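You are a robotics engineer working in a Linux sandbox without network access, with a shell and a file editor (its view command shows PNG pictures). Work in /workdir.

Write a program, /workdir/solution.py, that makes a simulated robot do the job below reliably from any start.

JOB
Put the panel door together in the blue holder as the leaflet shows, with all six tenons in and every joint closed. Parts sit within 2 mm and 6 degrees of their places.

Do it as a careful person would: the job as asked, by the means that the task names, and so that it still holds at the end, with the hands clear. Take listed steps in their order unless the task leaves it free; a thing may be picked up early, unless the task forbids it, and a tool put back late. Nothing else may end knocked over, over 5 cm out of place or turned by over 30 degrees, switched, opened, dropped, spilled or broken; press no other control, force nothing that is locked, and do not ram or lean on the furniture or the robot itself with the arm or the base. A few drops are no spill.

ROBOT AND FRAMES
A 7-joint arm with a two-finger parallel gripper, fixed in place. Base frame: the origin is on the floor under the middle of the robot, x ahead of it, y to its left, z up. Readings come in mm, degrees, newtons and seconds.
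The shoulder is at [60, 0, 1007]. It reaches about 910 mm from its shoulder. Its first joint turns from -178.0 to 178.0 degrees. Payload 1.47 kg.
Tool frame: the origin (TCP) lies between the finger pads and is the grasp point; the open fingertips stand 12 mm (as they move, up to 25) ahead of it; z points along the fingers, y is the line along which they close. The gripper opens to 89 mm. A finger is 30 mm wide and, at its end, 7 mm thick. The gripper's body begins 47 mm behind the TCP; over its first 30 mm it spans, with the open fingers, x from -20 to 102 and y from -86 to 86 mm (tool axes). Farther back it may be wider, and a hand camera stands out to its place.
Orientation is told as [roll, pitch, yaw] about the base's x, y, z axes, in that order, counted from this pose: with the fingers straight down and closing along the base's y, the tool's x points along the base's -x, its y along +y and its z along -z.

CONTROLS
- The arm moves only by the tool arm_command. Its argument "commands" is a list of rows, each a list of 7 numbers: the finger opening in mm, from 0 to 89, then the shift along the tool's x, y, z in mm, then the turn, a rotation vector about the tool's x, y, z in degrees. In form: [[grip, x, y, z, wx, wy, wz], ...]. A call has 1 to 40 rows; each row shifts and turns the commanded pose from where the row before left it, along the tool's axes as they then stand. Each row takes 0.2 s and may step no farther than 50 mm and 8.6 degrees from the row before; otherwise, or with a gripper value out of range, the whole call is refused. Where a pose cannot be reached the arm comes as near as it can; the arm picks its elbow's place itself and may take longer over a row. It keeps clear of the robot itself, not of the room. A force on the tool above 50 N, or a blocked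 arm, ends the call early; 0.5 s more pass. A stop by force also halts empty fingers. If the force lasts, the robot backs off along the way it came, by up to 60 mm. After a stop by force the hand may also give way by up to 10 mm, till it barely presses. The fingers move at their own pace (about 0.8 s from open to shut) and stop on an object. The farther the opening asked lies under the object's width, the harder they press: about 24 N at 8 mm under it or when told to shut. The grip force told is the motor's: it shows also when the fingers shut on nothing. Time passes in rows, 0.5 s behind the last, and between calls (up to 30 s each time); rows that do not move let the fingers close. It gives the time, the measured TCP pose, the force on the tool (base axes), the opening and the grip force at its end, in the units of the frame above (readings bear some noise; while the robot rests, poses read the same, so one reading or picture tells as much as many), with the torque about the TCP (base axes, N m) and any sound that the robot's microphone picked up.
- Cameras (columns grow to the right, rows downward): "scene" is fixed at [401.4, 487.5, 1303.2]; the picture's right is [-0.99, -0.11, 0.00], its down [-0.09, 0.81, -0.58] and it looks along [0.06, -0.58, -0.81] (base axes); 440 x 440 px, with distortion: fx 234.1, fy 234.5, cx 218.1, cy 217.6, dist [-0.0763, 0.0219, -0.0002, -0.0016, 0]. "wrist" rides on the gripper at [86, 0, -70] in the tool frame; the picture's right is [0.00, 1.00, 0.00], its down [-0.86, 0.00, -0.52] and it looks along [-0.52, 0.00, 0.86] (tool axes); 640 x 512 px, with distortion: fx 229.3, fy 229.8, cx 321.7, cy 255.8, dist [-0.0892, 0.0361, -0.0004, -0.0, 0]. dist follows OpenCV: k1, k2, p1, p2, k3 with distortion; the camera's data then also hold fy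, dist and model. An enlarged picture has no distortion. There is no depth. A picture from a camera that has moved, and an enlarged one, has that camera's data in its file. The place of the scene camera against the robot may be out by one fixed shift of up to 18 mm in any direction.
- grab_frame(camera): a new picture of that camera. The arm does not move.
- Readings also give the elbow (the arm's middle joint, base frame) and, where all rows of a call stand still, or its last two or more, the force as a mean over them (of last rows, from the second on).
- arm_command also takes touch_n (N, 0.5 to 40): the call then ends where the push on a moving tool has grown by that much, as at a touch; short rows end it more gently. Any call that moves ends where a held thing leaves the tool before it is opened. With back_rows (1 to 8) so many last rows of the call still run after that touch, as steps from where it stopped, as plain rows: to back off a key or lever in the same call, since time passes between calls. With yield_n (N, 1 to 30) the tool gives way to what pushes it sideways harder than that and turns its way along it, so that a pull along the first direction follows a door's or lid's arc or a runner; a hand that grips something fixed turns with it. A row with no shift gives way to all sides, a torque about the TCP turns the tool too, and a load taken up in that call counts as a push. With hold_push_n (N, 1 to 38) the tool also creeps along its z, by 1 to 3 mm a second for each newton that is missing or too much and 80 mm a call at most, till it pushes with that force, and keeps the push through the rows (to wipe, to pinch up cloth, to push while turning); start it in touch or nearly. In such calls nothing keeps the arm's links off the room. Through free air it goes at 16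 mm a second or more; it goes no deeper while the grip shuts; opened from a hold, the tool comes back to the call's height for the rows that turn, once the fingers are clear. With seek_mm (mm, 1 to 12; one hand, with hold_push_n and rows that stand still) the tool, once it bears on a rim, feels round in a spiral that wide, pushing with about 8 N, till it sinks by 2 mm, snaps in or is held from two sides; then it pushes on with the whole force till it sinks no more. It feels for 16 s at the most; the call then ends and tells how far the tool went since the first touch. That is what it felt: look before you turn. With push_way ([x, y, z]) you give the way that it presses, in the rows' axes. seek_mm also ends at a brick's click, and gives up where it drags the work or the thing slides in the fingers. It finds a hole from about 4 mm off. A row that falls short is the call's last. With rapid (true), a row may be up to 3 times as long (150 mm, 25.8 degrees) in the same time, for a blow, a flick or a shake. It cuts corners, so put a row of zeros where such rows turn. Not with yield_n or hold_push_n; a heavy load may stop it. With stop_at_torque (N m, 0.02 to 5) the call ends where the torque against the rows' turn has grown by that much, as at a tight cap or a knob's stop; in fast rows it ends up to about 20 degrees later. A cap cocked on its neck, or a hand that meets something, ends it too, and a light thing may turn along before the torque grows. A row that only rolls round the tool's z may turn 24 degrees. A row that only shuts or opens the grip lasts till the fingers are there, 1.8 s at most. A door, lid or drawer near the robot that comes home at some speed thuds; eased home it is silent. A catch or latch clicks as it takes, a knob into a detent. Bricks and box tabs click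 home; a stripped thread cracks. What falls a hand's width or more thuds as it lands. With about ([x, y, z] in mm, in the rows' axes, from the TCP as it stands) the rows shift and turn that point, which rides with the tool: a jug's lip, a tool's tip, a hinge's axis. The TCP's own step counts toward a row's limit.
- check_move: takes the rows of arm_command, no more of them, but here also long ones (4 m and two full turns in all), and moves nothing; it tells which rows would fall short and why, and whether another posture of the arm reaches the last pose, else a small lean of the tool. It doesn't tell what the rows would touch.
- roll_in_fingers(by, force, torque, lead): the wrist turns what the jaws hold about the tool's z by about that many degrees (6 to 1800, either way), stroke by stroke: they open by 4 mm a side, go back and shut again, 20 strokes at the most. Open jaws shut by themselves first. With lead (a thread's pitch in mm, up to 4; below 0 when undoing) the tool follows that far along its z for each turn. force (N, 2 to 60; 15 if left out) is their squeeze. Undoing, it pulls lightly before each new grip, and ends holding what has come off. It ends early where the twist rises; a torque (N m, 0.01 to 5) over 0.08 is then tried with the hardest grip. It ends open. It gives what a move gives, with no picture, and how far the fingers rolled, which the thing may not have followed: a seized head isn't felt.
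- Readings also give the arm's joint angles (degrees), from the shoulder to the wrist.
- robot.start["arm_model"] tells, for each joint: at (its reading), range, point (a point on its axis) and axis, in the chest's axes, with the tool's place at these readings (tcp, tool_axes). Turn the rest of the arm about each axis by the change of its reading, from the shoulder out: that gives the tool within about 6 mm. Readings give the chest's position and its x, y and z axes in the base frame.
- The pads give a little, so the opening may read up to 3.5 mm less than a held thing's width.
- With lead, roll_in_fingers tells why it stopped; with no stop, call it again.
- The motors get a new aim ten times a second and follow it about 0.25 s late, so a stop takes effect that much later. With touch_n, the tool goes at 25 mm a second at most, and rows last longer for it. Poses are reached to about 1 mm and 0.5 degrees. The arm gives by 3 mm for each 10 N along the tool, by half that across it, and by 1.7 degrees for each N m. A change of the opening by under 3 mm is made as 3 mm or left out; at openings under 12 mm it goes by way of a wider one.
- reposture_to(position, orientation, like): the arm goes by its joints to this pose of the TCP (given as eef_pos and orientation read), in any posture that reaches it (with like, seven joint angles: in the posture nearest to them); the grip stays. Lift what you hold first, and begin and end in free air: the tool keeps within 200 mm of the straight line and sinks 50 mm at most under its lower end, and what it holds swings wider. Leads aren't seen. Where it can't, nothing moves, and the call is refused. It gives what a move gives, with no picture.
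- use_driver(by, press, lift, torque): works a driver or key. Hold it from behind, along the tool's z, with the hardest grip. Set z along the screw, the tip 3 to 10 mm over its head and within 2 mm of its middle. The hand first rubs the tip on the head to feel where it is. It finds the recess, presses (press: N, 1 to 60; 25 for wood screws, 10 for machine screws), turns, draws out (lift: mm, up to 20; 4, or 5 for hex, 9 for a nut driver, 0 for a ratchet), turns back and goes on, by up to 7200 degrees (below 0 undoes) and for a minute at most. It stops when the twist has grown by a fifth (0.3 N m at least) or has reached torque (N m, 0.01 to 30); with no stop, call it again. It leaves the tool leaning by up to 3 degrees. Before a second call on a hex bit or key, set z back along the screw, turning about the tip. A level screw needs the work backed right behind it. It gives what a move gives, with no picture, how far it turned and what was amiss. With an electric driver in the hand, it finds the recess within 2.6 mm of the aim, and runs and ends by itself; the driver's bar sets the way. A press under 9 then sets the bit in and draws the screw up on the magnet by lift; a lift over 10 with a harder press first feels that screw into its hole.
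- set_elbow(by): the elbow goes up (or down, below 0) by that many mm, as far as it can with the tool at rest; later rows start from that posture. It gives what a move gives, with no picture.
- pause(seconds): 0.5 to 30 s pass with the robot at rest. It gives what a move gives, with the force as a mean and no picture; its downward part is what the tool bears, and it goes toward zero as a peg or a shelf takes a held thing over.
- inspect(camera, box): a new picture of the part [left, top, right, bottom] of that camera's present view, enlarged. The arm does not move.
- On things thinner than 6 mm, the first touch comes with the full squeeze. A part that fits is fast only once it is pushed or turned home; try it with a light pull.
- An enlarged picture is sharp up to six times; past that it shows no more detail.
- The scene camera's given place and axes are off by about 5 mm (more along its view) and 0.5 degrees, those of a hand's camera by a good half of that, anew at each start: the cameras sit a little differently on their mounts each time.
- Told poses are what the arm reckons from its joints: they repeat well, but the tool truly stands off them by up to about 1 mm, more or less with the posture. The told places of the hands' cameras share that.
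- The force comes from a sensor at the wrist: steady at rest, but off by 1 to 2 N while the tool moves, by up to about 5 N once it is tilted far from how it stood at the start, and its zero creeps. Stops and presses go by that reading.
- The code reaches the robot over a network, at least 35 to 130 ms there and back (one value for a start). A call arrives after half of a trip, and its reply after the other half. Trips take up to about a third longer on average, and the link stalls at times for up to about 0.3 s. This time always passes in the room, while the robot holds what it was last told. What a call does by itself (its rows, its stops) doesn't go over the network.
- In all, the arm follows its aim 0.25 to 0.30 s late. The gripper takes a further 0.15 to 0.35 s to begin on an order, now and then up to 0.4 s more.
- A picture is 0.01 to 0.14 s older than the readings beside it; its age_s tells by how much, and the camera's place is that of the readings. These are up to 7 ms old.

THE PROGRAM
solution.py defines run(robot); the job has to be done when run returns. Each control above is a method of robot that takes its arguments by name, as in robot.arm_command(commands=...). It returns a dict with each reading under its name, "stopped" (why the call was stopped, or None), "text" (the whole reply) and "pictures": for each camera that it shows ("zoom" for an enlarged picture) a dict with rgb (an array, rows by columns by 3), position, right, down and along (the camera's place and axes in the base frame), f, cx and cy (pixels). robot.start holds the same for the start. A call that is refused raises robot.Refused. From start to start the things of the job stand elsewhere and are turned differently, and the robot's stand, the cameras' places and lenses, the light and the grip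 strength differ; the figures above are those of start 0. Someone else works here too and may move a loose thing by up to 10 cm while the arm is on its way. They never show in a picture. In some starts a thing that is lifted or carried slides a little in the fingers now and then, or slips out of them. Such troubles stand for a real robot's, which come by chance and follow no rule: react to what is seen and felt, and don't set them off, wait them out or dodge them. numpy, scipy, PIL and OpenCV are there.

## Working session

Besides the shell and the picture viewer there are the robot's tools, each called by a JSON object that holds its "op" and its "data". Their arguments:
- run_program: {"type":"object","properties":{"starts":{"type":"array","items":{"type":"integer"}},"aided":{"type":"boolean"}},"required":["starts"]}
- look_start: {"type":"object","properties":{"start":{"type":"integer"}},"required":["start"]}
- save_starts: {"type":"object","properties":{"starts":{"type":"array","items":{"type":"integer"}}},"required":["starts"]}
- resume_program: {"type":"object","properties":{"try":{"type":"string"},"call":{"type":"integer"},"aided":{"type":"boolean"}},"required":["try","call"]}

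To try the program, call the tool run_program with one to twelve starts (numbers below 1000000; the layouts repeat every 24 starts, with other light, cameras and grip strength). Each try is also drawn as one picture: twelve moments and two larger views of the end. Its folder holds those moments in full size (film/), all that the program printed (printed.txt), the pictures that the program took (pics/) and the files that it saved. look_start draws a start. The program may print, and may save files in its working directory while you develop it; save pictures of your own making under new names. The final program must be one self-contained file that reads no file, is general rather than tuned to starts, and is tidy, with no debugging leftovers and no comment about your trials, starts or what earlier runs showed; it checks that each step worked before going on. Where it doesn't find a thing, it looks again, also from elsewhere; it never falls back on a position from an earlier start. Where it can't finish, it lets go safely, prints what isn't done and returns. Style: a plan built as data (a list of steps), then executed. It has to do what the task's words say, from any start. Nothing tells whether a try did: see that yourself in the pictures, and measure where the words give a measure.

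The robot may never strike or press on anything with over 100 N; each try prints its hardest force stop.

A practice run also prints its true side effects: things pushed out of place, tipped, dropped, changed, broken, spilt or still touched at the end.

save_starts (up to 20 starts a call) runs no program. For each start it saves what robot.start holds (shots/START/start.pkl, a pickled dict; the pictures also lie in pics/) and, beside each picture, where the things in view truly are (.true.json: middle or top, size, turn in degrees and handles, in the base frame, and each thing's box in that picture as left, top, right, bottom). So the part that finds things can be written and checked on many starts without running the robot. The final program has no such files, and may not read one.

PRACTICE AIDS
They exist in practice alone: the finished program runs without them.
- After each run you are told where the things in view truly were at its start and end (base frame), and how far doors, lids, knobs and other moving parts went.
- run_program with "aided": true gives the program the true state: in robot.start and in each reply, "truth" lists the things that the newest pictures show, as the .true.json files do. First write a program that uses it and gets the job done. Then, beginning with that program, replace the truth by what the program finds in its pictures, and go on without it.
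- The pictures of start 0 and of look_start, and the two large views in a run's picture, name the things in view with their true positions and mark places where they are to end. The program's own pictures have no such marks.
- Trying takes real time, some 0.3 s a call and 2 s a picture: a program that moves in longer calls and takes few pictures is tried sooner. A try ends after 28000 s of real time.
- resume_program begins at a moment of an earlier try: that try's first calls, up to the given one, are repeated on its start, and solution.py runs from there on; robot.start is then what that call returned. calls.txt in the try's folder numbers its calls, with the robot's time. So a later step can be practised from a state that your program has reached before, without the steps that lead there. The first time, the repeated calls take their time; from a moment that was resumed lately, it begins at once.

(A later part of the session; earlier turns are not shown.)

```bash
cd /workdir; ls; ls dev; wc -l dev/p*.py; cat dev/build.sh; cat dev/drops.py; awk 'length>120{print FILENAME": "FNR": "length}' dev/p*.py
```

```text
__pycache__
dev
dev_bak_014
dev_bak_017
dev_bak_019
pics
runs
shots
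solution.py
start0
summ.py
summ.txt
b1.py
b2.py
b3.py
base0.py
build.sh
c1.py
col.py
debug.py
drops.py
e1.py
e2.py
e3.py
ed.py
hand_overlay.py
kin0.py
lg.sh
m1.py
mont.py
mounts.pkl
mounts2.pkl
off.py
ov.py
p1_geom.py
p2_arm.py
p3_shapes.py
p4_vision.py
p5_find.py
p6_plan.py
p7_look.py
p8_job.py
st.py
t1.py
t10.py
t11.py
t12.py
t13.py
t14.py
t2.py
t3.py
t4.py
t5.py
t6.py
t7.py
t8.py
t9.py
tb.py
truth.py
v1.py
v2.py
v3.py
v4.py
v5.py
v6.py
x1.py
  154 dev/p1_geom.py
  217 dev/p2_arm.py
  144 dev/p3_shapes.py
  248 dev/p4_vision.py
  174 dev/p5_find.py
  244 dev/p6_plan.py
  398 dev/p7_look.py
  452 dev/p8_job.py
 2031 total
#!/bin/bash
cd /workdir/dev; cat p[0-9]_*.py > ../solution.py
if [ "$1" != final ]; then cat debug.py >> ../solution.py; fi
if [ "$1" = drops ]; then cat drops.py >> ../solution.py; fi
python -m pyflakes ../solution.py 2>/dev/null | head; python -m py_compile ../solution.py && wc -l ../solution.py

# ---- test hook: lets parts fall in order to exercise the recovery
_RNG = []; _DROPPED = Counter()
_CHANCE = {'tenon': 0, 'end rail': 0, 'middle rail': 0, 'stile': 0, 'panel': 0.7}
_travel = Workplace.travel
def _dtravel(s, pose):
    j = _JOB[0]
    if not _RNG: _RNG.append(np.random.default_rng(int(s.camera.first.rgb.astype(int).sum())))
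    progress = len(s.parts) - len(j.loose())
    if j.held and not _DROPPED[progress] and sum(_DROPPED.values()) < 4 and _RNG[0].random() < _CHANCE[j.held.shape.name]:
        path = s.route_to(pose) or []; n = int(_RNG[0].integers(1, 14)); _DROPPED[progress] += 1
        s.arm.follow(path[:n]); _log('DROP', j.held.shape.name, 'row', n, 'of', len(path), (s.arm.tool @ j.grip)[:3, 3])
        s.arm.set_fingers(j.grasp.width + 4); s.arm.rest(); s.arm.set_fingers(0); s.arm.rest(); j.check_grip()
    _travel(s, pose)
Workplace.travel = _dtravel
dev/p6_plan.py: 190: 123
```

```bash
cd /workdir; cat dev/p8_job.py
```

```text
# ---------------------------------------------------------------- the plan

@dataclass(eq=False)
class Seat:
    """Where a part belongs in the holder's frame, how deep it slides in, and where it enters.

    A part with a drop is let go that far above its seat, which leaves room for a deeper grip.
    One that sticks higher than its slack is drawn out again, instead of being pressed home.
    On the way in it stops at some depths, is wiggled there if it bears, and may bear with a given push.
    """
    shape: Shape
    pose: np.ndarray
    depth: float
    mouths: list
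    drop: float = 0.0
    slack: float = np.inf
    stops: tuple = (3.5, 7.5)
    wiggles: tuple = (1.0, 1.8, 2.6)
    push: float = 6.0


@dataclass
class Step:
    title: str
    seats: list


JOINTS = (-JOINT_SPACING, 0, JOINT_SPACING)
PLAN = [
    Step("lower stile into the holder",
         [Seat(STILE, shift(0, 0, 20), 17.5, [(x, 0, 12) for x in (-150, 150)], slack=3.5)]),
    Step("three tenons into the lower stile",
         [Seat(TENON, shift(x, 0, 39.5), 18.5, [(x, 0, 40)], 5) for x in JOINTS]),
    Step("three rails onto the tenons, grooves inward",
         [Seat(END_RAIL if x else MIDDLE_RAIL, shift(x, 0, 102.5) @ spin(Z * 180 * (x > 0)), 17.5, [(x, 0, 48)])
          for x in JOINTS]),
    Step("two panels down the grooves",
         [Seat(PANEL, shift(x, 0, 101.5), 132.5, [(x + side, 0, 165) for side in (-70, 70)],
               slack=12, stops=(3, 6, 9, 13), wiggles=(), push=1.5) for x in (-75, 75)]),
    Step("three tenons into the rails",
         [Seat(TENON, shift(x, 0, 164.5), 18.5, [(x, 0, 165)], 6) for x in JOINTS]),
    Step("upper stile onto the tenons",
         [Seat(STILE, shift(0, 0, 185) @ spin(X * 180), 17.5, [(x, 0, 172) for x in (-150, 150)])]),
]


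# ---------------------------------------------------------------- doing the job

SEATING_TOLERANCE = 1.5
# Sideways shifts of the aim, along and through the door, for one attempt after another.
PROBES = [(0, 0), (0, 0), (1.7, 0), (-1.7, 0), (0, 1.2), (0, -1.2),
          (1.7, 1.2), (-1.7, -1.2), (1.7, -1.2), (-1.7, 1.2), (3.4, 0), (-3.4, 0)]
SIDEWAYS_STIFFNESS = 6.0
MOST_SETBACKS = 7


class Joiner:
    """Carries out the plan, one part after another."""

    def __init__(self, robot):
        self.arm = Arm(robot)
        self.place = Workplace(self.arm)
        self.camera, self.planner = self.place.camera, self.place.planner
        self.held = self.grasp = self.grip = None
        self.closed_up = False
        self.troubles = (Setback, robot.Refused, ValueError, cv2.error)

    def open_seats(self, step):
        return [seat for seat in step.seats if all(part.seat is not seat for part in self.place.parts)]

    def loose(self):
        return [part for part in self.place.parts if part.seat is None]

    def fitting(self, shape, pose, seat, obstacles):
        """The best transfer of a part to a seat, or None."""
        if seat.shape is not shape:
            return None
        goal = raised(self.place.holder @ seat.pose, seat.drop)
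        return self.planner.transfer(shape, pose, [goal], seat.depth + ENTRY - seat.drop, obstacles)

    def free_spots(self, part, obstacles, tallest=np.inf):
        """Free places on the board for a part, each as the poses that it could take there; the best first."""
        shape, holder = part.shape, self.place.holder
        standing = Boxes(*(values[obstacles.corners()[:, 2].reshape(-1, 8).max(1) > holder[2, 3] - 5]
                           for values in (obstacles.poses, obstacles.halves)))
        if shape is PANEL:
            slots = [holder @ slot for slot in PANEL_SLOTS if not standing.contain(carry(holder @ slot, [Z]))[0]]
            yield slots
            yield [raised(slot, shape.half[0] - shape.half[2]) @ spin(Y * 90) for slot in slots]
            return
        # A stile that lies flat can only be turned over by standing it on its end, which comes last.
        for resting in sorted(shape.restings, key=lambda way: np.abs(way[2, :3]) @ shape.half > TRAVEL_HEIGHT):
            height = BOARD_TOP + np.abs(resting[2, :3]) @ shape.half
            if height > tallest / 2:
                continue
            poses = [holder @ shift(x, y, height) @ spin(Z * yaw) @ resting
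                     for x in range(-360, 361, 40) for y in range(-200, 81, 20) for yaw in (0, 90)]
            rooms = [shape.hull.at(pose).clearance(standing + part.hull, 45)
                     - np.linalg.norm(pose[:2, 3] - self.arm.kinematics.shoulder[:2]) / 100 for pose in poses]
            for index in np.argsort(rooms)[::-1][:12:2]:
                turned = [frame((spin(Z * turn) @ poses[index])[:3, :3], poses[index][:3, 3])
                          for turn in range(0, 360, 45)]
                yield [pose for pose in turned if shape.hull.at(pose).clearance(standing) > 8]

    def parking(self, part, seats):
        """A transfer to a free spot from where the part can go to one of the seats, if any are given."""
        shape, obstacles = part.shape, self.place.obstacles(part)
        for goals in self.free_spots(part, obstacles, np.inf if seats else TRAVEL_HEIGHT):
            while goals and (transfer := self.planner.transfer(shape, part.pose, goals, LIFT, obstacles)):
                if not seats or any(self.fitting(shape, transfer.goal, seat, obstacles) for seat in seats):
                    return transfer
                goals = [goal for goal in goals
                         if not any(np.allclose(goal @ turn, transfer.goal) for turn in shape.symmetries)]
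        return None

    def rack_place(self, part, grasp, obstacles):
        """A free place where a panel that is held so can be stood from straight above, or None."""
        goals = [goal @ turn for goals in self.free_spots(part, obstacles) for goal in goals
                 for turn in part.shape.symmetries if lean_of(goal @ turn @ grasp.tool) < 5]
        goals.sort(key=lambda goal: abs(self.arm.kinematics.twist(goal @ grasp.tool)))
        return next((goal for goal in goals if self.planner.reaches(raised(goal @ grasp.tool, LIFT))
                     and self.planner.tightness(goal @ grasp.tool, grasp, obstacles, LIFT) < np.inf), None)

    def advance(self, seats):
        """Fits one part into one of the seats, or moves a part so that this becomes possible."""
        parts = [part for part in self.loose() if any(seat.shape is part.shape for seat in seats)]
        if not parts:
            raise Setback(f"no {seats[0].shape.name} is in sight")
        transfers = [[self.fitting(part.shape, part.pose, seat, self.place.obstacles(part)) for seat in seats]
                     for part in parts]
        costs = np.array([[transfer.cost if transfer else np.inf for transfer in row] for row in transfers])
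        # Awkward seats and awkward parts go first, while there is most room; spare parts may wait.
        pairs = [(column.argmin(), j) for j, column in enumerate(costs.T)]
        if len(parts) <= len(seats) or np.isinf(costs).all():
            pairs += [(i, row.argmin()) for i, row in enumerate(costs)]
        tried = []
        for i, j in sorted(pairs, key=lambda pair: -costs[pair]):
            if transfers[i][j]:
                return self.fit_part(parts[i], transfers[i][j], seats[j])
            if np.isinf(costs[i]).all() and i not in tried:
                tried.append(i)
                if transfer := self.parking(parts[i], seats):
                    return self.park(parts[i], transfer)
        self.make_way(parts, seats)

    def make_way(self, parts, seats):
        """Gets one of the parts out of an awkward place, or moves a neighbour that hems it in."""
        def fits(part, obstacles):
            return any(self.fitting(part.shape, part.pose, seat, obstacles) for seat in seats)

        def parks_neighbour(helps):
            for part, other in itertools.product(parts, self.loose()):
                if (other is not part and part.hull.clearance(other.hull, 150) < 150
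                        and helps(part, self.place.obstacles(part, other)) and (transfer := self.parking(other, ()))):
                    self.park(other, transfer)
                    return True
            return False

        if parks_neighbour(fits):
            return
        for part in parts:
            if rescue := self.rescue(part, self.place.obstacles(part)):
                return rescue()
        if not parks_neighbour(self.rescue):
            raise Setback(f"no {parts[0].shape.name} can be taken as it lies")

    def rescue(self, part, obstacles):
        """What to do with a part that no plain grasp reaches, as a function to call; or None."""
        for scoop in self.planner.scoops(part.shape, part.pose, obstacles):
            if (goal := self.rack_place(part, scoop.grasp, obstacles)) is not None:
                return partial(self.scoop_up, part, scoop, goal)
        push = self.planner.push(part.shape, part.pose, obstacles, OVER_THE_TABLE.at(self.place.holder))
        return push and partial(self.push, part, *push)

    def push(self, part, tool, way):
        """Feels for the ground behind a part with the closed fingertips, and pushes the part along."""
        self.arm.opening = 0.0
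        self.place.travel(raised(tool, LIFT))
        self.place.parts.remove(part)
        self.arm.move(raised(tool, -3), 3, touch_n=3)
        start = raised(self.arm.aim, 1.5)
        self.arm.follow([start] * 2 + straight(start, shift(way) @ start, 5), touch_n=10)
        self.arm.move(raised(shift(unit(way) * -4) @ self.arm.aim, LIFT), 10)
        raise Setback(f"the {part.shape.name} had to be pushed to where it can be taken")

    def fit_part(self, part, transfer, seat):
        self.arm.opening = transfer.grasp.opening
        goal = self.place.measure_seat(seat, transfer.tool) @ raised(transfer.goal, -seat.drop)
        self.pick(part, transfer.grasp)
        felt = self.insert(goal, seat, 12)
        seen = self.release(goal, (0.7, 0.7, 3, 0.7, 0.4, 0.7))[2, 3] - goal[2, 3]
        part.pose, part.seat = goal, seat
        if max(felt - seat.drop, seen) > SEATING_TOLERANCE:
            self.press_home(part)

    def park(self, part, transfer):
        self.pick(part, transfer.grasp)
        self.set_down(transfer.goal)
        if part.shape is STILE:
            self.place.tell_mortises(part)

    def scoop_up(self, part, scoop, goal):
        """Pinches a lying panel at a free edge, swings it up, and stands it in its rack."""
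        self.arm.opening = scoop.opening
        self.place.examine(part, scoop.path[0], scoop.grasp.contact)
        # The lower fingertip may brush the ground, so that it surely gets under the edge.
        before, pinch, *swing = raised(part.pose @ scoop.path, -1.5)
        self.place.parts.remove(part)
        self.arm.move(before, 10, touch_n=4)
        self.arm.move(pinch, 5, touch_n=10)
        self.arm.set_fingers(0)
        part.pose = goal
        self.take(part, scoop.grasp, inverse(scoop.grasp.tool), swing + [raised(swing[-1], LIFT)])
        self.measure_grip(knocked=True)
        self.set_down(goal)

    def set_down(self, goal):
        part, pose = self.held, inverse(self.place.holder) @ goal
        self.insert(goal, Seat(part.shape, pose, 22 if part.shape is PANEL else 13, [pose[:3, 3]]), 4)
        part.pose = levelled(self.release(goal, leeway(part.shape, 1.5)))

    def pick(self, part, grasp):
        self.arm.opening = grasp.opening
        self.place.examine(part, grasp.tool, grasp.contact)
        tool = part.pose @ grasp.tool
        self.place.parts.remove(part)
        self.arm.move(backed(tool, STAND_OFF - 8))
        self.arm.move(tool, 10, touch_n=5)
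        if distance(self.arm.tool, tool)[0] < 3:
            self.arm.set_fingers(0)
        if abs(self.arm.gap - grasp.width) > 3:
            self.let_go(grasp.opening)
            raise Setback(f"the {part.shape.name} was missed")
        # The pads centre the part and square it; along them it stays as it stood.
        slide = difference(self.arm.tool, tool) * (1, 0, 1, 0, 1, 0)
        bottom = part.hull.corners()[:, 2].min()
        leaning = [other.hull.corners()[:, 2].max() for other in self.loose() if part.hull.clearance(other.hull) < 1.5]
        top = self.planner.within_reach(raised(self.arm.aim, max(leaning, default=bottom) - bottom + LIFT))
        self.take(part, grasp, nudge(slide) @ inverse(grasp.tool), straight(self.arm.aim, top, 10))

    def take(self, part, grasp, grip, lift):
        """Notes how a part sits in the closed fingers, and lifts it."""
        self.held, self.grasp, self.grip = part, grasp, grip
        self.place.load = part.shape.hull.at(grip)
        self.arm.follow(lift, touch_n=15)
        self.check_grip()

    def check_grip(self):
        if self.arm.gap < self.grasp.width - 3:
            name = self.held.shape.name
            self.held, self.place.load = None, Boxes()
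            raise Setback(f"the {name} slipped out of the fingers")

    def fit_held(self, pose, knocked):
        """Fits the held part in new views, beginning near the pose that it is thought to have."""
        def fits(guesses):
            starts = [axes @ nudge((aside, 0, 0, 0, turn, 0)) @ inverse(axes) @ pose for aside, _, turn, *_ in guesses]
            return [(fit_edges(shape, raised(start, -down), views, spread, axes=axes), doubt)
                    for start, (_, down, _, spread, doubt) in zip(starts, guesses)]

        def best(choices):
            return max(choices, key=lambda choice: choice[0].merit - choice[1])[0]

        shape, closing = self.held.shape, self.arm.tool[:3, 1]
        contact = carry(pose, self.grasp.contact)
        views = [self.camera.zoom(np.r_[[contact], np.clip(
            shape.hull.at(pose).corners(), contact - (70, 70, 140), contact + 70)])]
        if shape is PANEL:
            corners = carry(pose, CORNERS[CORNERS[:, 1] > 0] * shape.half * (1, 0, 1))
            views += [self.camera.zoom(around(corner, 5))
                      for corner in corners[views[0].sees(corners, shape.hull.grown(-2).at(pose))]]
        level = unit(np.cross(closing, Z))
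        axes = frame(np.c_[level, closing, np.cross(level, closing)], contact)
        choices = fits([(0, 0, 0, (0.5, 0.5, 2.5, 0.4, 0.2, 0.3), 0), (0, 12, 0, (0.5, 0.5, 4, 0.4, 0.2, 0.3), 0.1)])
        # A panel is seen edge-on, which hardly tells a small turn from a slide.
        turned = knocked or shape is not PANEL
        if turned:
            choices += fits([(0, 0, 0, (3, 0.5, 3, 0.4, 3, 0.3), 0.03 if knocked else 0.08)])
        if best(choices).merit < 1:
            choices += fits([(aside, down, turn, (4, 0.5, 4, 0.4, 3 if turned else 0.3, 0.3), 0.1)
                             for aside in (0, 14, -14) for down in (0, 11, 22, 33)
                             for turn in ((0, 11, -11) if turned else (0,))])
        return best(choices)

    def measure_grip(self, knocked):
        """Finds how the part sits in the fingers: it may have slid, or have been turned."""
        for _ in range(2):
            self.check_grip()
            pose = self.arm.tool @ self.grip
            fit = self.fit_held(pose, knocked)
            if fit.support > 0.5:
                self.grip = inverse(self.arm.tool) @ fit.pose
                self.place.load = self.held.shape.hull.at(self.grip)
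            if distance(pose, fit.pose)[0] < 8:
                break

    def above(self, goal):
        return (self.arm.tool @ self.grip - goal)[2, 3]

    def lower(self, height, force):
        """Lowers the held part by that much, unless it bears before; tells whether it got there."""
        end = raised(self.arm.aim, -height)
        arrived = self.arm.follow(straight(self.arm.aim, end, 3) + [end] * 2, touch_n=force)
        self.check_grip()
        return arrived

    def wiggle(self, radius):
        """Moves the held part once round a level circle."""
        middle = self.arm.aim
        self.arm.follow([shift(carry(spin(Z * turn), X * radius)) @ middle for turn in range(0, 361, 30)]
                        + [middle] * 3)

    def enters(self, goal, seat):
        """Works the part's end into the mouth in short steps; tells whether it went in."""
        def caught(firmly):
            push, twist = (self.arm.force - force)[2], (self.arm.torque - torque) @ self.arm.tool[:3, 1]
            # A part that is caught at one end would swing in the fingers long before it pushes hard.
            return push > firmly or (push > 1.5 and abs(twist) > 0.1)

        force, torque = self.arm.force, self.arm.torque
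        for inside in seat.stops:
            if not self.lower(self.above(goal) - seat.depth + inside, 10):
                return False
            for radius in seat.wiggles:
                if caught(2.5):
                    self.wiggle(radius)
            if caught(seat.push):
                return False
            aside = (self.arm.force - force) * (1, 1, 0)
            if np.linalg.norm(aside) > 3:
                self.arm.follow([shift(aside / SIDEWAYS_STIFFNESS) @ self.arm.aim] * 3)
        return True

    def insert(self, goal, seat, force):
        """Slides the held part in, feeling about if it meets the rim; returns how far it stays above its goal."""
        def over(pose, height):
            return raised(pose, seat.depth + height) @ inverse(self.grip)

        self.place.travel(self.planner.within_reach(over(goal, HOVER)))
        for attempt, probe in enumerate(PROBES):
            self.measure_grip(knocked=attempt > 0)
            aim = shift(self.place.holder[:3, :2] @ probe) @ goal
            if self.arm.settle_at(over(aim, 3), carry(self.place.holder, seat.mouths)) and self.enters(goal, seat):
                self.lower(self.above(goal) - (seat.drop or -2 - force / 2), force)
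                if self.above(goal) < seat.slack:
                    return self.above(goal)
            self.arm.follow(straight(self.arm.aim, over(aim, ENTRY), 10)
                            + [self.planner.within_reach(over(aim, HOVER / 2))] * 2)
            self.arm.resync()
        raise Setback(f"the {self.held.shape.name} does not go in")

    def let_go(self, opening):
        self.arm.set_fingers(opening)
        self.held, self.place.load = None, Boxes()
        self.arm.move(backed(self.arm.aim), 15)

    def release(self, goal, spread):
        """Lets go of the part and checks that it stays; returns its pose as seen."""
        part = self.held
        self.let_go(self.grasp.opening)
        view = self.camera.zoom(around(carry(goal, self.grasp.contact), min(part.shape.half.max() + 10, 65)))
        fit = fit_edges(part.shape, goal, [view], spread, self.place.screens().grown(-0.3))
        if fit.support < 0.55:
            raise Setback(f"the {part.shape.name} did not stay in place")
        self.place.parts.append(part)
        return fit.pose

    def press_home(self, part):
        """Presses a part down with the closed fingertips, and feels whether it is in its seat."""
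        self.arm.opening = 0.0
        spots = [(x, 0, 0) for x in JOINTS] if part.shape is STILE else [(0, 0, 0)]
        along = self.place.holder[:3, 0]
        for spot in self.place.nearest_first(carry(part.pose, spots) + Z * part.shape.half[2]):
            tools = [touching(spot, heading(along) + side, along[:2] * lean)
                     for lean in range(0, 31, 10) for side in (0, 180)]
            tool = next((tool for tool in tools if self.planner.reaches(raised(tool, 25))), tools[-1])
            self.place.travel(raised(tool, 25))
            self.arm.move(raised(tool, -14), 3, touch_n=20)
            above = (self.arm.tool - tool)[2, 3]
            self.arm.move(raised(tool, 25 + max(0, above)), 15)
            if above > 2 * SEATING_TOLERANCE:
                part.pose, part.seat = raised(part.pose, above), None
                raise Setback(f"the {part.shape.name} does not go home")

    def free_hand(self):
        """Puts a part that is still held back where it came from, or else straight down."""
        try:
            self.arm.rest()
            self.check_grip()
            part = self.held
            self.set_down(part.pose)
            self.place.parts.remove(part)
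        except self.troubles as setback:
            print(f"Setback: {setback}.")
            if self.held:
                self.arm.move(raised(self.arm.aim, -300), 5, touch_n=4)
                self.let_go(self.grasp.opening)

    def next_seats(self):
        """The open seats of the first step that is not done."""
        return next(filter(None, map(self.open_seats, PLAN)), [])

    def take_stock(self):
        """Looks over the table; a part that turns out to be in an open seat counts as fitted."""
        seats = self.next_seats() if self.place.holder is not None else []
        self.place.take_stock([(seat.shape, [seat.pose]) for seat in seats])
        for seat, part in itertools.product(seats, self.loose()):
            for turn in part.shape.symmetries if part.shape is seat.shape else ():
                goal = self.place.holder @ seat.pose @ turn
                if np.all(np.less(distance(goal, part.pose), (2.5, 4))):
                    part.pose, part.seat = goal, seat

    def close_up(self):
        """Presses the joints shut and looks the door over."""
        self.press_home(next(part for part in self.place.parts if part.seat is PLAN[-1].seats[0]))
        self.closed_up = True
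        if self.place.forget_moved(self.place.wide_views(STATIONS[1:4])):
            raise Setback("a part has left the door")

    def work(self):
        """Does the steps in their order, taking stock anew after each setback; returns what is not done."""
        setbacks, stale = Counter(), True
        while self.next_seats() or not self.closed_up:
            try:
                if stale:
                    self.take_stock()
                stale = False
                if self.next_seats():
                    self.advance(self.next_seats())
                else:
                    self.close_up()
            except self.troubles as setback:
                print(f"Setback: {setback}.")
                if self.held:
                    self.free_hand()
                stale, fitted = True, [part for part in self.place.parts if part.seat]
                setbacks[len(fitted)] += 1
                if setbacks[len(fitted)] > MOST_SETBACKS:
                    break
                if setbacks[len(fitted)] % 3 == 0:
                    # What is believed about the loose parts may be wrong, so they are all sought anew.
                    self.place.parts = fitted
        self.arm.move(self.planner.within_reach(raised(self.arm.aim, 40)), touch_n=10)
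        return [step.title for step in PLAN if self.open_seats(step)] + ["closing the joints"] * (not self.closed_up)


def run(robot):
    undone = Joiner(robot).work()
    for title in undone:
        print(f"Not done: {title}.")
    if not undone:
        print("The door is put together.")
```

```bash
cd /workdir; cat dev/p6_plan.py
```

```text
# ---------------------------------------------------------------- planning grasps and routes

# In the holder's frame: the table, and the room beyond its end that the hand keeps out of.
FURNITURE = Boxes.spanning((-460, 1500, -280, 700, -80, TABLE_TOP), (-1500, -515, -190, 700, -80, 135))
OVER_THE_TABLE = Boxes.spanning((-420, 520, -250, 330, TABLE_TOP, 300))
# Where the fingertips may come on each kind of part; the least area for a firm grip, and one that makes it sure.
HOLDS = {
    STILE: ([X * x for x in (0, 25, -25, 50, -50)], 250, 800),
    END_RAIL: ([Z * z for z in (46, -46, 34, -34, 20, -20)], 200, 850),
    MIDDLE_RAIL: ([Z * z for z in (46, -46, 34, -34, 20, -20)], 200, 850),
    PANEL: ([np.array([x, 0, z]) for x in (0, 30, -30) for z in (46, -46, 60, -60)], 250, 850),
    TENON: ([np.array([x, 0, z]) for x in (0, 4, -4) for z in (9, -9, 5, -5)], 140, 340),
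}
# A tenon that lies flat can only be pinched with the fingertips' corners, at these places.
PINCHES = {TENON: [np.array([0, y, z]) for y in (3, -3) for z in (10, -10)]}
PAD = np.array([(x, 0, -z) for x in np.arange(-14, 15, 2) for z in np.arange(3, 37, 2)], float)
FINGER_ROOM = 11.0
STAND_OFF = 55.0
LIFT = 35.0
# A part enters its seat from this far above; it may have slid in the fingers, so it is looked at higher up.
ENTRY, HOVER = 8.0, 40.0


def raised(poses, height):
    return shift(Z * height) @ poses


def backed(tools, length=STAND_OFF):
    return tools @ shift(-Z * length)


@dataclass
class Grasp:
    """The tool's pose and the middle of the contact, both in the part's frame."""
    tool: np.ndarray
    contact: np.ndarray
    width: float
    firm: bool
    cost: float

    @property
    def opening(self):
        return self.width + FINGER_ROOM


@cache
def grasps_of(shape):
    holds, firm_area, sure_area = HOLDS[shape]
    thin, _, long = np.argsort(shape.half)
    grasps = []
    for axis, side, turn in itertools.product(np.flatnonzero(shape.half < 25), (1, -1), range(0, 360, 15)):
        width, closing = 2 * shape.half[axis], np.eye(3)[axis] * side
        approach = carry(spin(closing * turn), np.eye(3)[thin if axis == long else long])
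        axes = np.c_[np.cross(closing, approach), closing, approach]
        tips = [(hold + approach * bite, firm_area) for hold in holds for bite in (-9, -6, -3, 0, 3, 6, 10, 14)]
        tips += [(pinch + axes[:, 0] * corner, 10) for pinch in PINCHES.get(shape, ()) for corner in (0, 15, -15)]
        for tip, least_area in {(tuple(tip * (closing == 0)), area) for tip, area in tips}:
            pad = carry(frame(axes, tip), PAD)
            pad = pad[shape.hull.contain(pad)]
            area, tool = 4 * len(pad), backed(frame(axes, tip), fingertip(width))
            if area > least_area and (HAND_BODY + HAND_CAMERA).at(tool).clearance(shape.hull) > 6:
                cost = 3 * max(0, 1 - area / sure_area) + 0.1 * area / sure_area + 0.8 * (axis != thin)
                grasps.append(Grasp(tool, pad.mean(0), width, area > firm_area and axis != long, cost))
    return grasps


@dataclass
class Scoop:
    """A grasp of a lying part that begins askew, with one fingertip under an edge.

    The path holds the tool's poses in the part's frame as it lies: before the edge, at the edge,
    and then swinging the part up about its far edge until it lies flat between the pads.
    """
    grasp: Grasp
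    opening: float
    path: np.ndarray


@cache
def scoops_of(shape):
    """The ways to scoop up a flat part, those with the deepest bite first."""
    scoops, width = [], 2 * shape.half[1]
    for bite, skew, aside, inward, up, side in itertools.product(
            (22, 16, 11, 7, 4.5), range(10, 56, 5), (0, 25, -25), (Z, -Z, X, -X), (Y, -Y), (1, -1)):
        along = np.cross(up, inward)
        near, far = (inward * shape.half * end - up * width / 2 + along * aside for end in (-1, 1))
        axes = np.c_[along * side, up * side, inward]
        tool = backed(frame(axes, near + inward * bite + up * width / 2), fingertip(width))
        opening = (width + 6.5 + bite * np.sin(np.radians(skew))) / np.cos(np.radians(skew))
        pinch = shift(near) @ spin(along * skew) @ shift(up * (opening - width) / 2 - near) @ tool
        swing = [shift(far - near + carry(spin(along * turn), near - far)) @ pinch
                 for turn in np.linspace(0, skew, 6)[1:]]
        path = [shift(inward * -(bite + 8)) @ pinch, shift(inward * 4) @ pinch, *swing]
        scoops.append(Scoop(Grasp(tool, near + inward * bite / 2 + up * width / 2, width, True, 0), opening,
                            np.array(path)))
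    return scoops


def touching(spot, yaw, lean):
    """The tool's pose in which the lowest edge of the closed fingertips rests on a spot."""
    tool = tool_pose(spot, yaw, lean)
    ends = carry(tool, [(x, y, fingertip(0)) for x, y in oblong(-15, 15, -7, 7)])
    return shift(spot - ends[ends[:, 2] < ends[:, 2].min() + 0.5].mean(0)) @ tool


@dataclass
class Transfer:
    """A way to bring a part to a goal: the grasp, and the part's pose at the goal."""
    grasp: Grasp
    goal: np.ndarray
    cost: float

    @property
    def tool(self):
        return self.goal @ self.grasp.tool


class Planner:
    """Finds poses and paths that the arm can reach and that keep clear of given obstacles."""

    def __init__(self, kinematics):
        self.kinematics = kinematics

    def reaches(self, tools):
        return (self.kinematics.overreach(tools) == 0) & (np.abs(self.kinematics.twist(tools)) < 135)

    def room(self, tool, carried, obstacles):
        """The clearance of the arm's end, with the boxes that ride on the tool."""
        return (carried.at(tool) + self.kinematics.forearm(tool)).clearance(obstacles)

    def posture_costs(self, shape, pose, rise):
        """For each grasp, how awkward it is to hold a part so; infinite beyond the arm's reach or under the part."""
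        grasps, floor = grasps_of(shape), shape.hull.at(pose).corners()[:, 2].min()
        tools = pose @ np.array([grasp.tool for grasp in grasps])
        levers = np.linalg.norm(np.array([grasp.contact for grasp in grasps]) @ pose[:2, :3].T, axis=1)
        costs = ((lean_of(tools) / 35) ** 2 + levers * shape.half.prod() / 1e6
                 + np.abs(self.kinematics.twist(tools)) / 600)
        within = self.reaches(np.array([tools, raised(tools, rise), backed(tools)])).all(0)
        tips = tools[:, 2, 3] + tools[:, 2, 2] * 24 - np.abs(tools[:, 2, 0]) * 15
        return np.where(within & (lean_of(tools) < 62) & (tips > floor), costs, np.inf)

    def tightness(self, tool, grasp, obstacles, rise):
        """The cost of little room for the hand at a grasp, on coming and on leaving."""
        opened, closed = hand_boxes(grasp.opening), hand_boxes(grasp.width)
        room = np.inf
        for stop, hand in [(tool, opened + closed), (backed(tool, STAND_OFF / 2), opened), (backed(tool), opened),
                           (raised(tool, rise / 2), closed), (raised(tool, rise), closed)]:
            room = min(room, self.room(stop, hand, obstacles))
            if room < (1.5 if grasp.firm else 0.5):
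                return np.inf
        return 0.3 * max(0, 7 - room)

    def transfer(self, shape, pose, goals, rise, obstacles):
        """The best transfer of a part to one of the goals, which it enters from `rise` above; or None."""
        grasps = grasps_of(shape)
        goals = [goal @ turn for goal in goals for turn in shape.symmetries]
        costs = (np.array([grasp.cost + 2 * (not grasp.firm) for grasp in grasps])
                 + self.posture_costs(shape, pose, LIFT) / 2
                 + np.array([self.posture_costs(shape, goal, rise) for goal in goals]))
        best, picks = Transfer(None, None, np.inf), {}
        for i, j in zip(*np.unravel_index(np.argsort(costs, axis=None), costs.shape)):
            if costs[i, j] >= best.cost - 0.05:
                break
            if j not in picks:
                picks[j] = self.tightness(pose @ grasps[j].tool, grasps[j], obstacles, LIFT)
            cost = costs[i, j] + picks[j]
            if cost < best.cost:
                cost += self.tightness(goals[i] @ grasps[j].tool, grasps[j], obstacles, rise)
            if cost < best.cost:
                best = Transfer(grasps[j], goals[i], cost)
        return best if best.grasp else None

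    def scoops(self, shape, pose, obstacles):
        """Yields the ways in which a lying panel can be scooped up, the best first."""
        scoops = scoops_of(shape) if shape is PANEL else []
        paths = pose @ np.array([[backed(scoop.path[0]), *scoop.path, raised(scoop.path[-1], 0)]
                                 for scoop in scoops]).reshape(-1, 9, 4, 4)
        paths[:, -1] = raised(paths[:, -1], LIFT)
        for index in np.flatnonzero(self.reaches(paths).all(1) & (lean_of(paths[:, 0]) < 62)):
            hand = hand_boxes(scoops[index].opening)
            if all(self.room(stop, hand, obstacles) > 0.2 for stop in paths[index, [2, 1, 0, 3, 5, 7, 8]]):
                yield scoops[index]

    def can_take(self, shape, pose, obstacles):
        grasps, costs = grasps_of(shape), self.posture_costs(shape, pose, LIFT)
        return sum(self.tightness(pose @ grasps[i].tool, grasps[i], obstacles, LIFT) < np.inf
                   for i in np.flatnonzero(np.isfinite(costs))[::3]) >= 4 or any(self.scoops(shape, pose, obstacles))

    def fingertips_behind(self, hull, way):
        """Yields poses of the closed fingertips close behind a part's middle, just over the ground; the plainest first."""
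        hand = hand_boxes(0)
        middle = np.r_[hull.poses[0, :2, 3], hull.corners()[:, 2].min() + 2]
        for lean, twist in itertools.product((0, 25, -25), (90, -90, 0, 180)):
            tool = touching(middle, heading(way) + twist, np.cross(Z, way)[:2] * lean)
            tools = (shift(-way * back) @ tool for back in itertools.count(10, 3))
            yield next(tool for tool in tools if hand.at(tool).clearance(hull) > 2)

    def push(self, shape, pose, obstacles, table):
        """Where to set the fingertips, and how to push a part from there so that it can be taken; or None."""
        hand, body = hand_boxes(0), shape.hull.grown(-2)
        for length, turn in itertools.product((35, 60, 90, 130, 180), range(0, 360, 30)):
            way = carry(spin(Z * (heading(pose[:3, np.argmin(np.abs(pose[2, :3]))]) + turn)), X)
            stops = np.array([shift(way * along) for along in np.linspace(0, length, length // 10 + 1)])
            end = stops[-1] @ pose
            if not table.contain(end[None, :3, 3])[0] or body.at(*stops[1:] @ pose).clearance(obstacles) < 0:
                continue
            for tool in self.fingertips_behind(shape.hull.at(pose), way):
                path = np.array([raised(tool, LIFT), *stops @ tool, raised(stops[-1] @ tool, LIFT)])
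                if self.reaches(path).all() and all(self.room(stop, hand, obstacles) > 0.5 for stop in path):
                    if self.can_take(shape, end, obstacles):
                        return tool, way * (length + 4)
                    break
        return None

    def within_reach(self, pose):
        """The pose, brought towards the robot or away from it until the arm can take it."""
        inward = unit((self.kinematics.shoulder - pose[:3, 3]) * (1, 1, 0))
        too_far = self.kinematics.overreach(pose) > 0
        for _ in range(60):
            if self.kinematics.overreach(pose) == 0:
                break
            pose = shift(inward * (6 if too_far else -6)) @ pose
        return pose

    def route(self, start, end, carried, obstacles, least_height):
        """The lowest path from one pose to another that keeps well clear, or None."""
        def clear(poses, margin):
            return all(self.room(pose, carried, obstacles) >= margin for pose in poses)

        rooms = np.array([self.room(pose, carried, obstacles) for pose in (start, end)])
        for (margin, snug), rise in itertools.product(((24, 6), (24, 2.5), (10, 2.5), (8, 0.5)), range(0, 330, 20)):
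            leaving, coming = np.minimum(rooms - 0.5, snug)
            height = max(min(start[2, 3], end[2, 3]), least_height) + rise
            first, last = (self.within_reach(raised(pose, max(0, height - pose[2, 3]))) for pose in (start, end))
            if not clear([first, last], margin):
                continue
            across = [self.within_reach(pose) for pose in self.kinematics.sweep(first, last)]
            finely = [pose for pair in zip([first] + across, across) for pose in straight(*pair, 18)]
            if (clear(straight(start, first, 10), leaving) and clear(straight(last, end, 10), coming)
                    and clear(finely, margin)):
                return straight(start, first) + across + straight(last, end)
        return None
```

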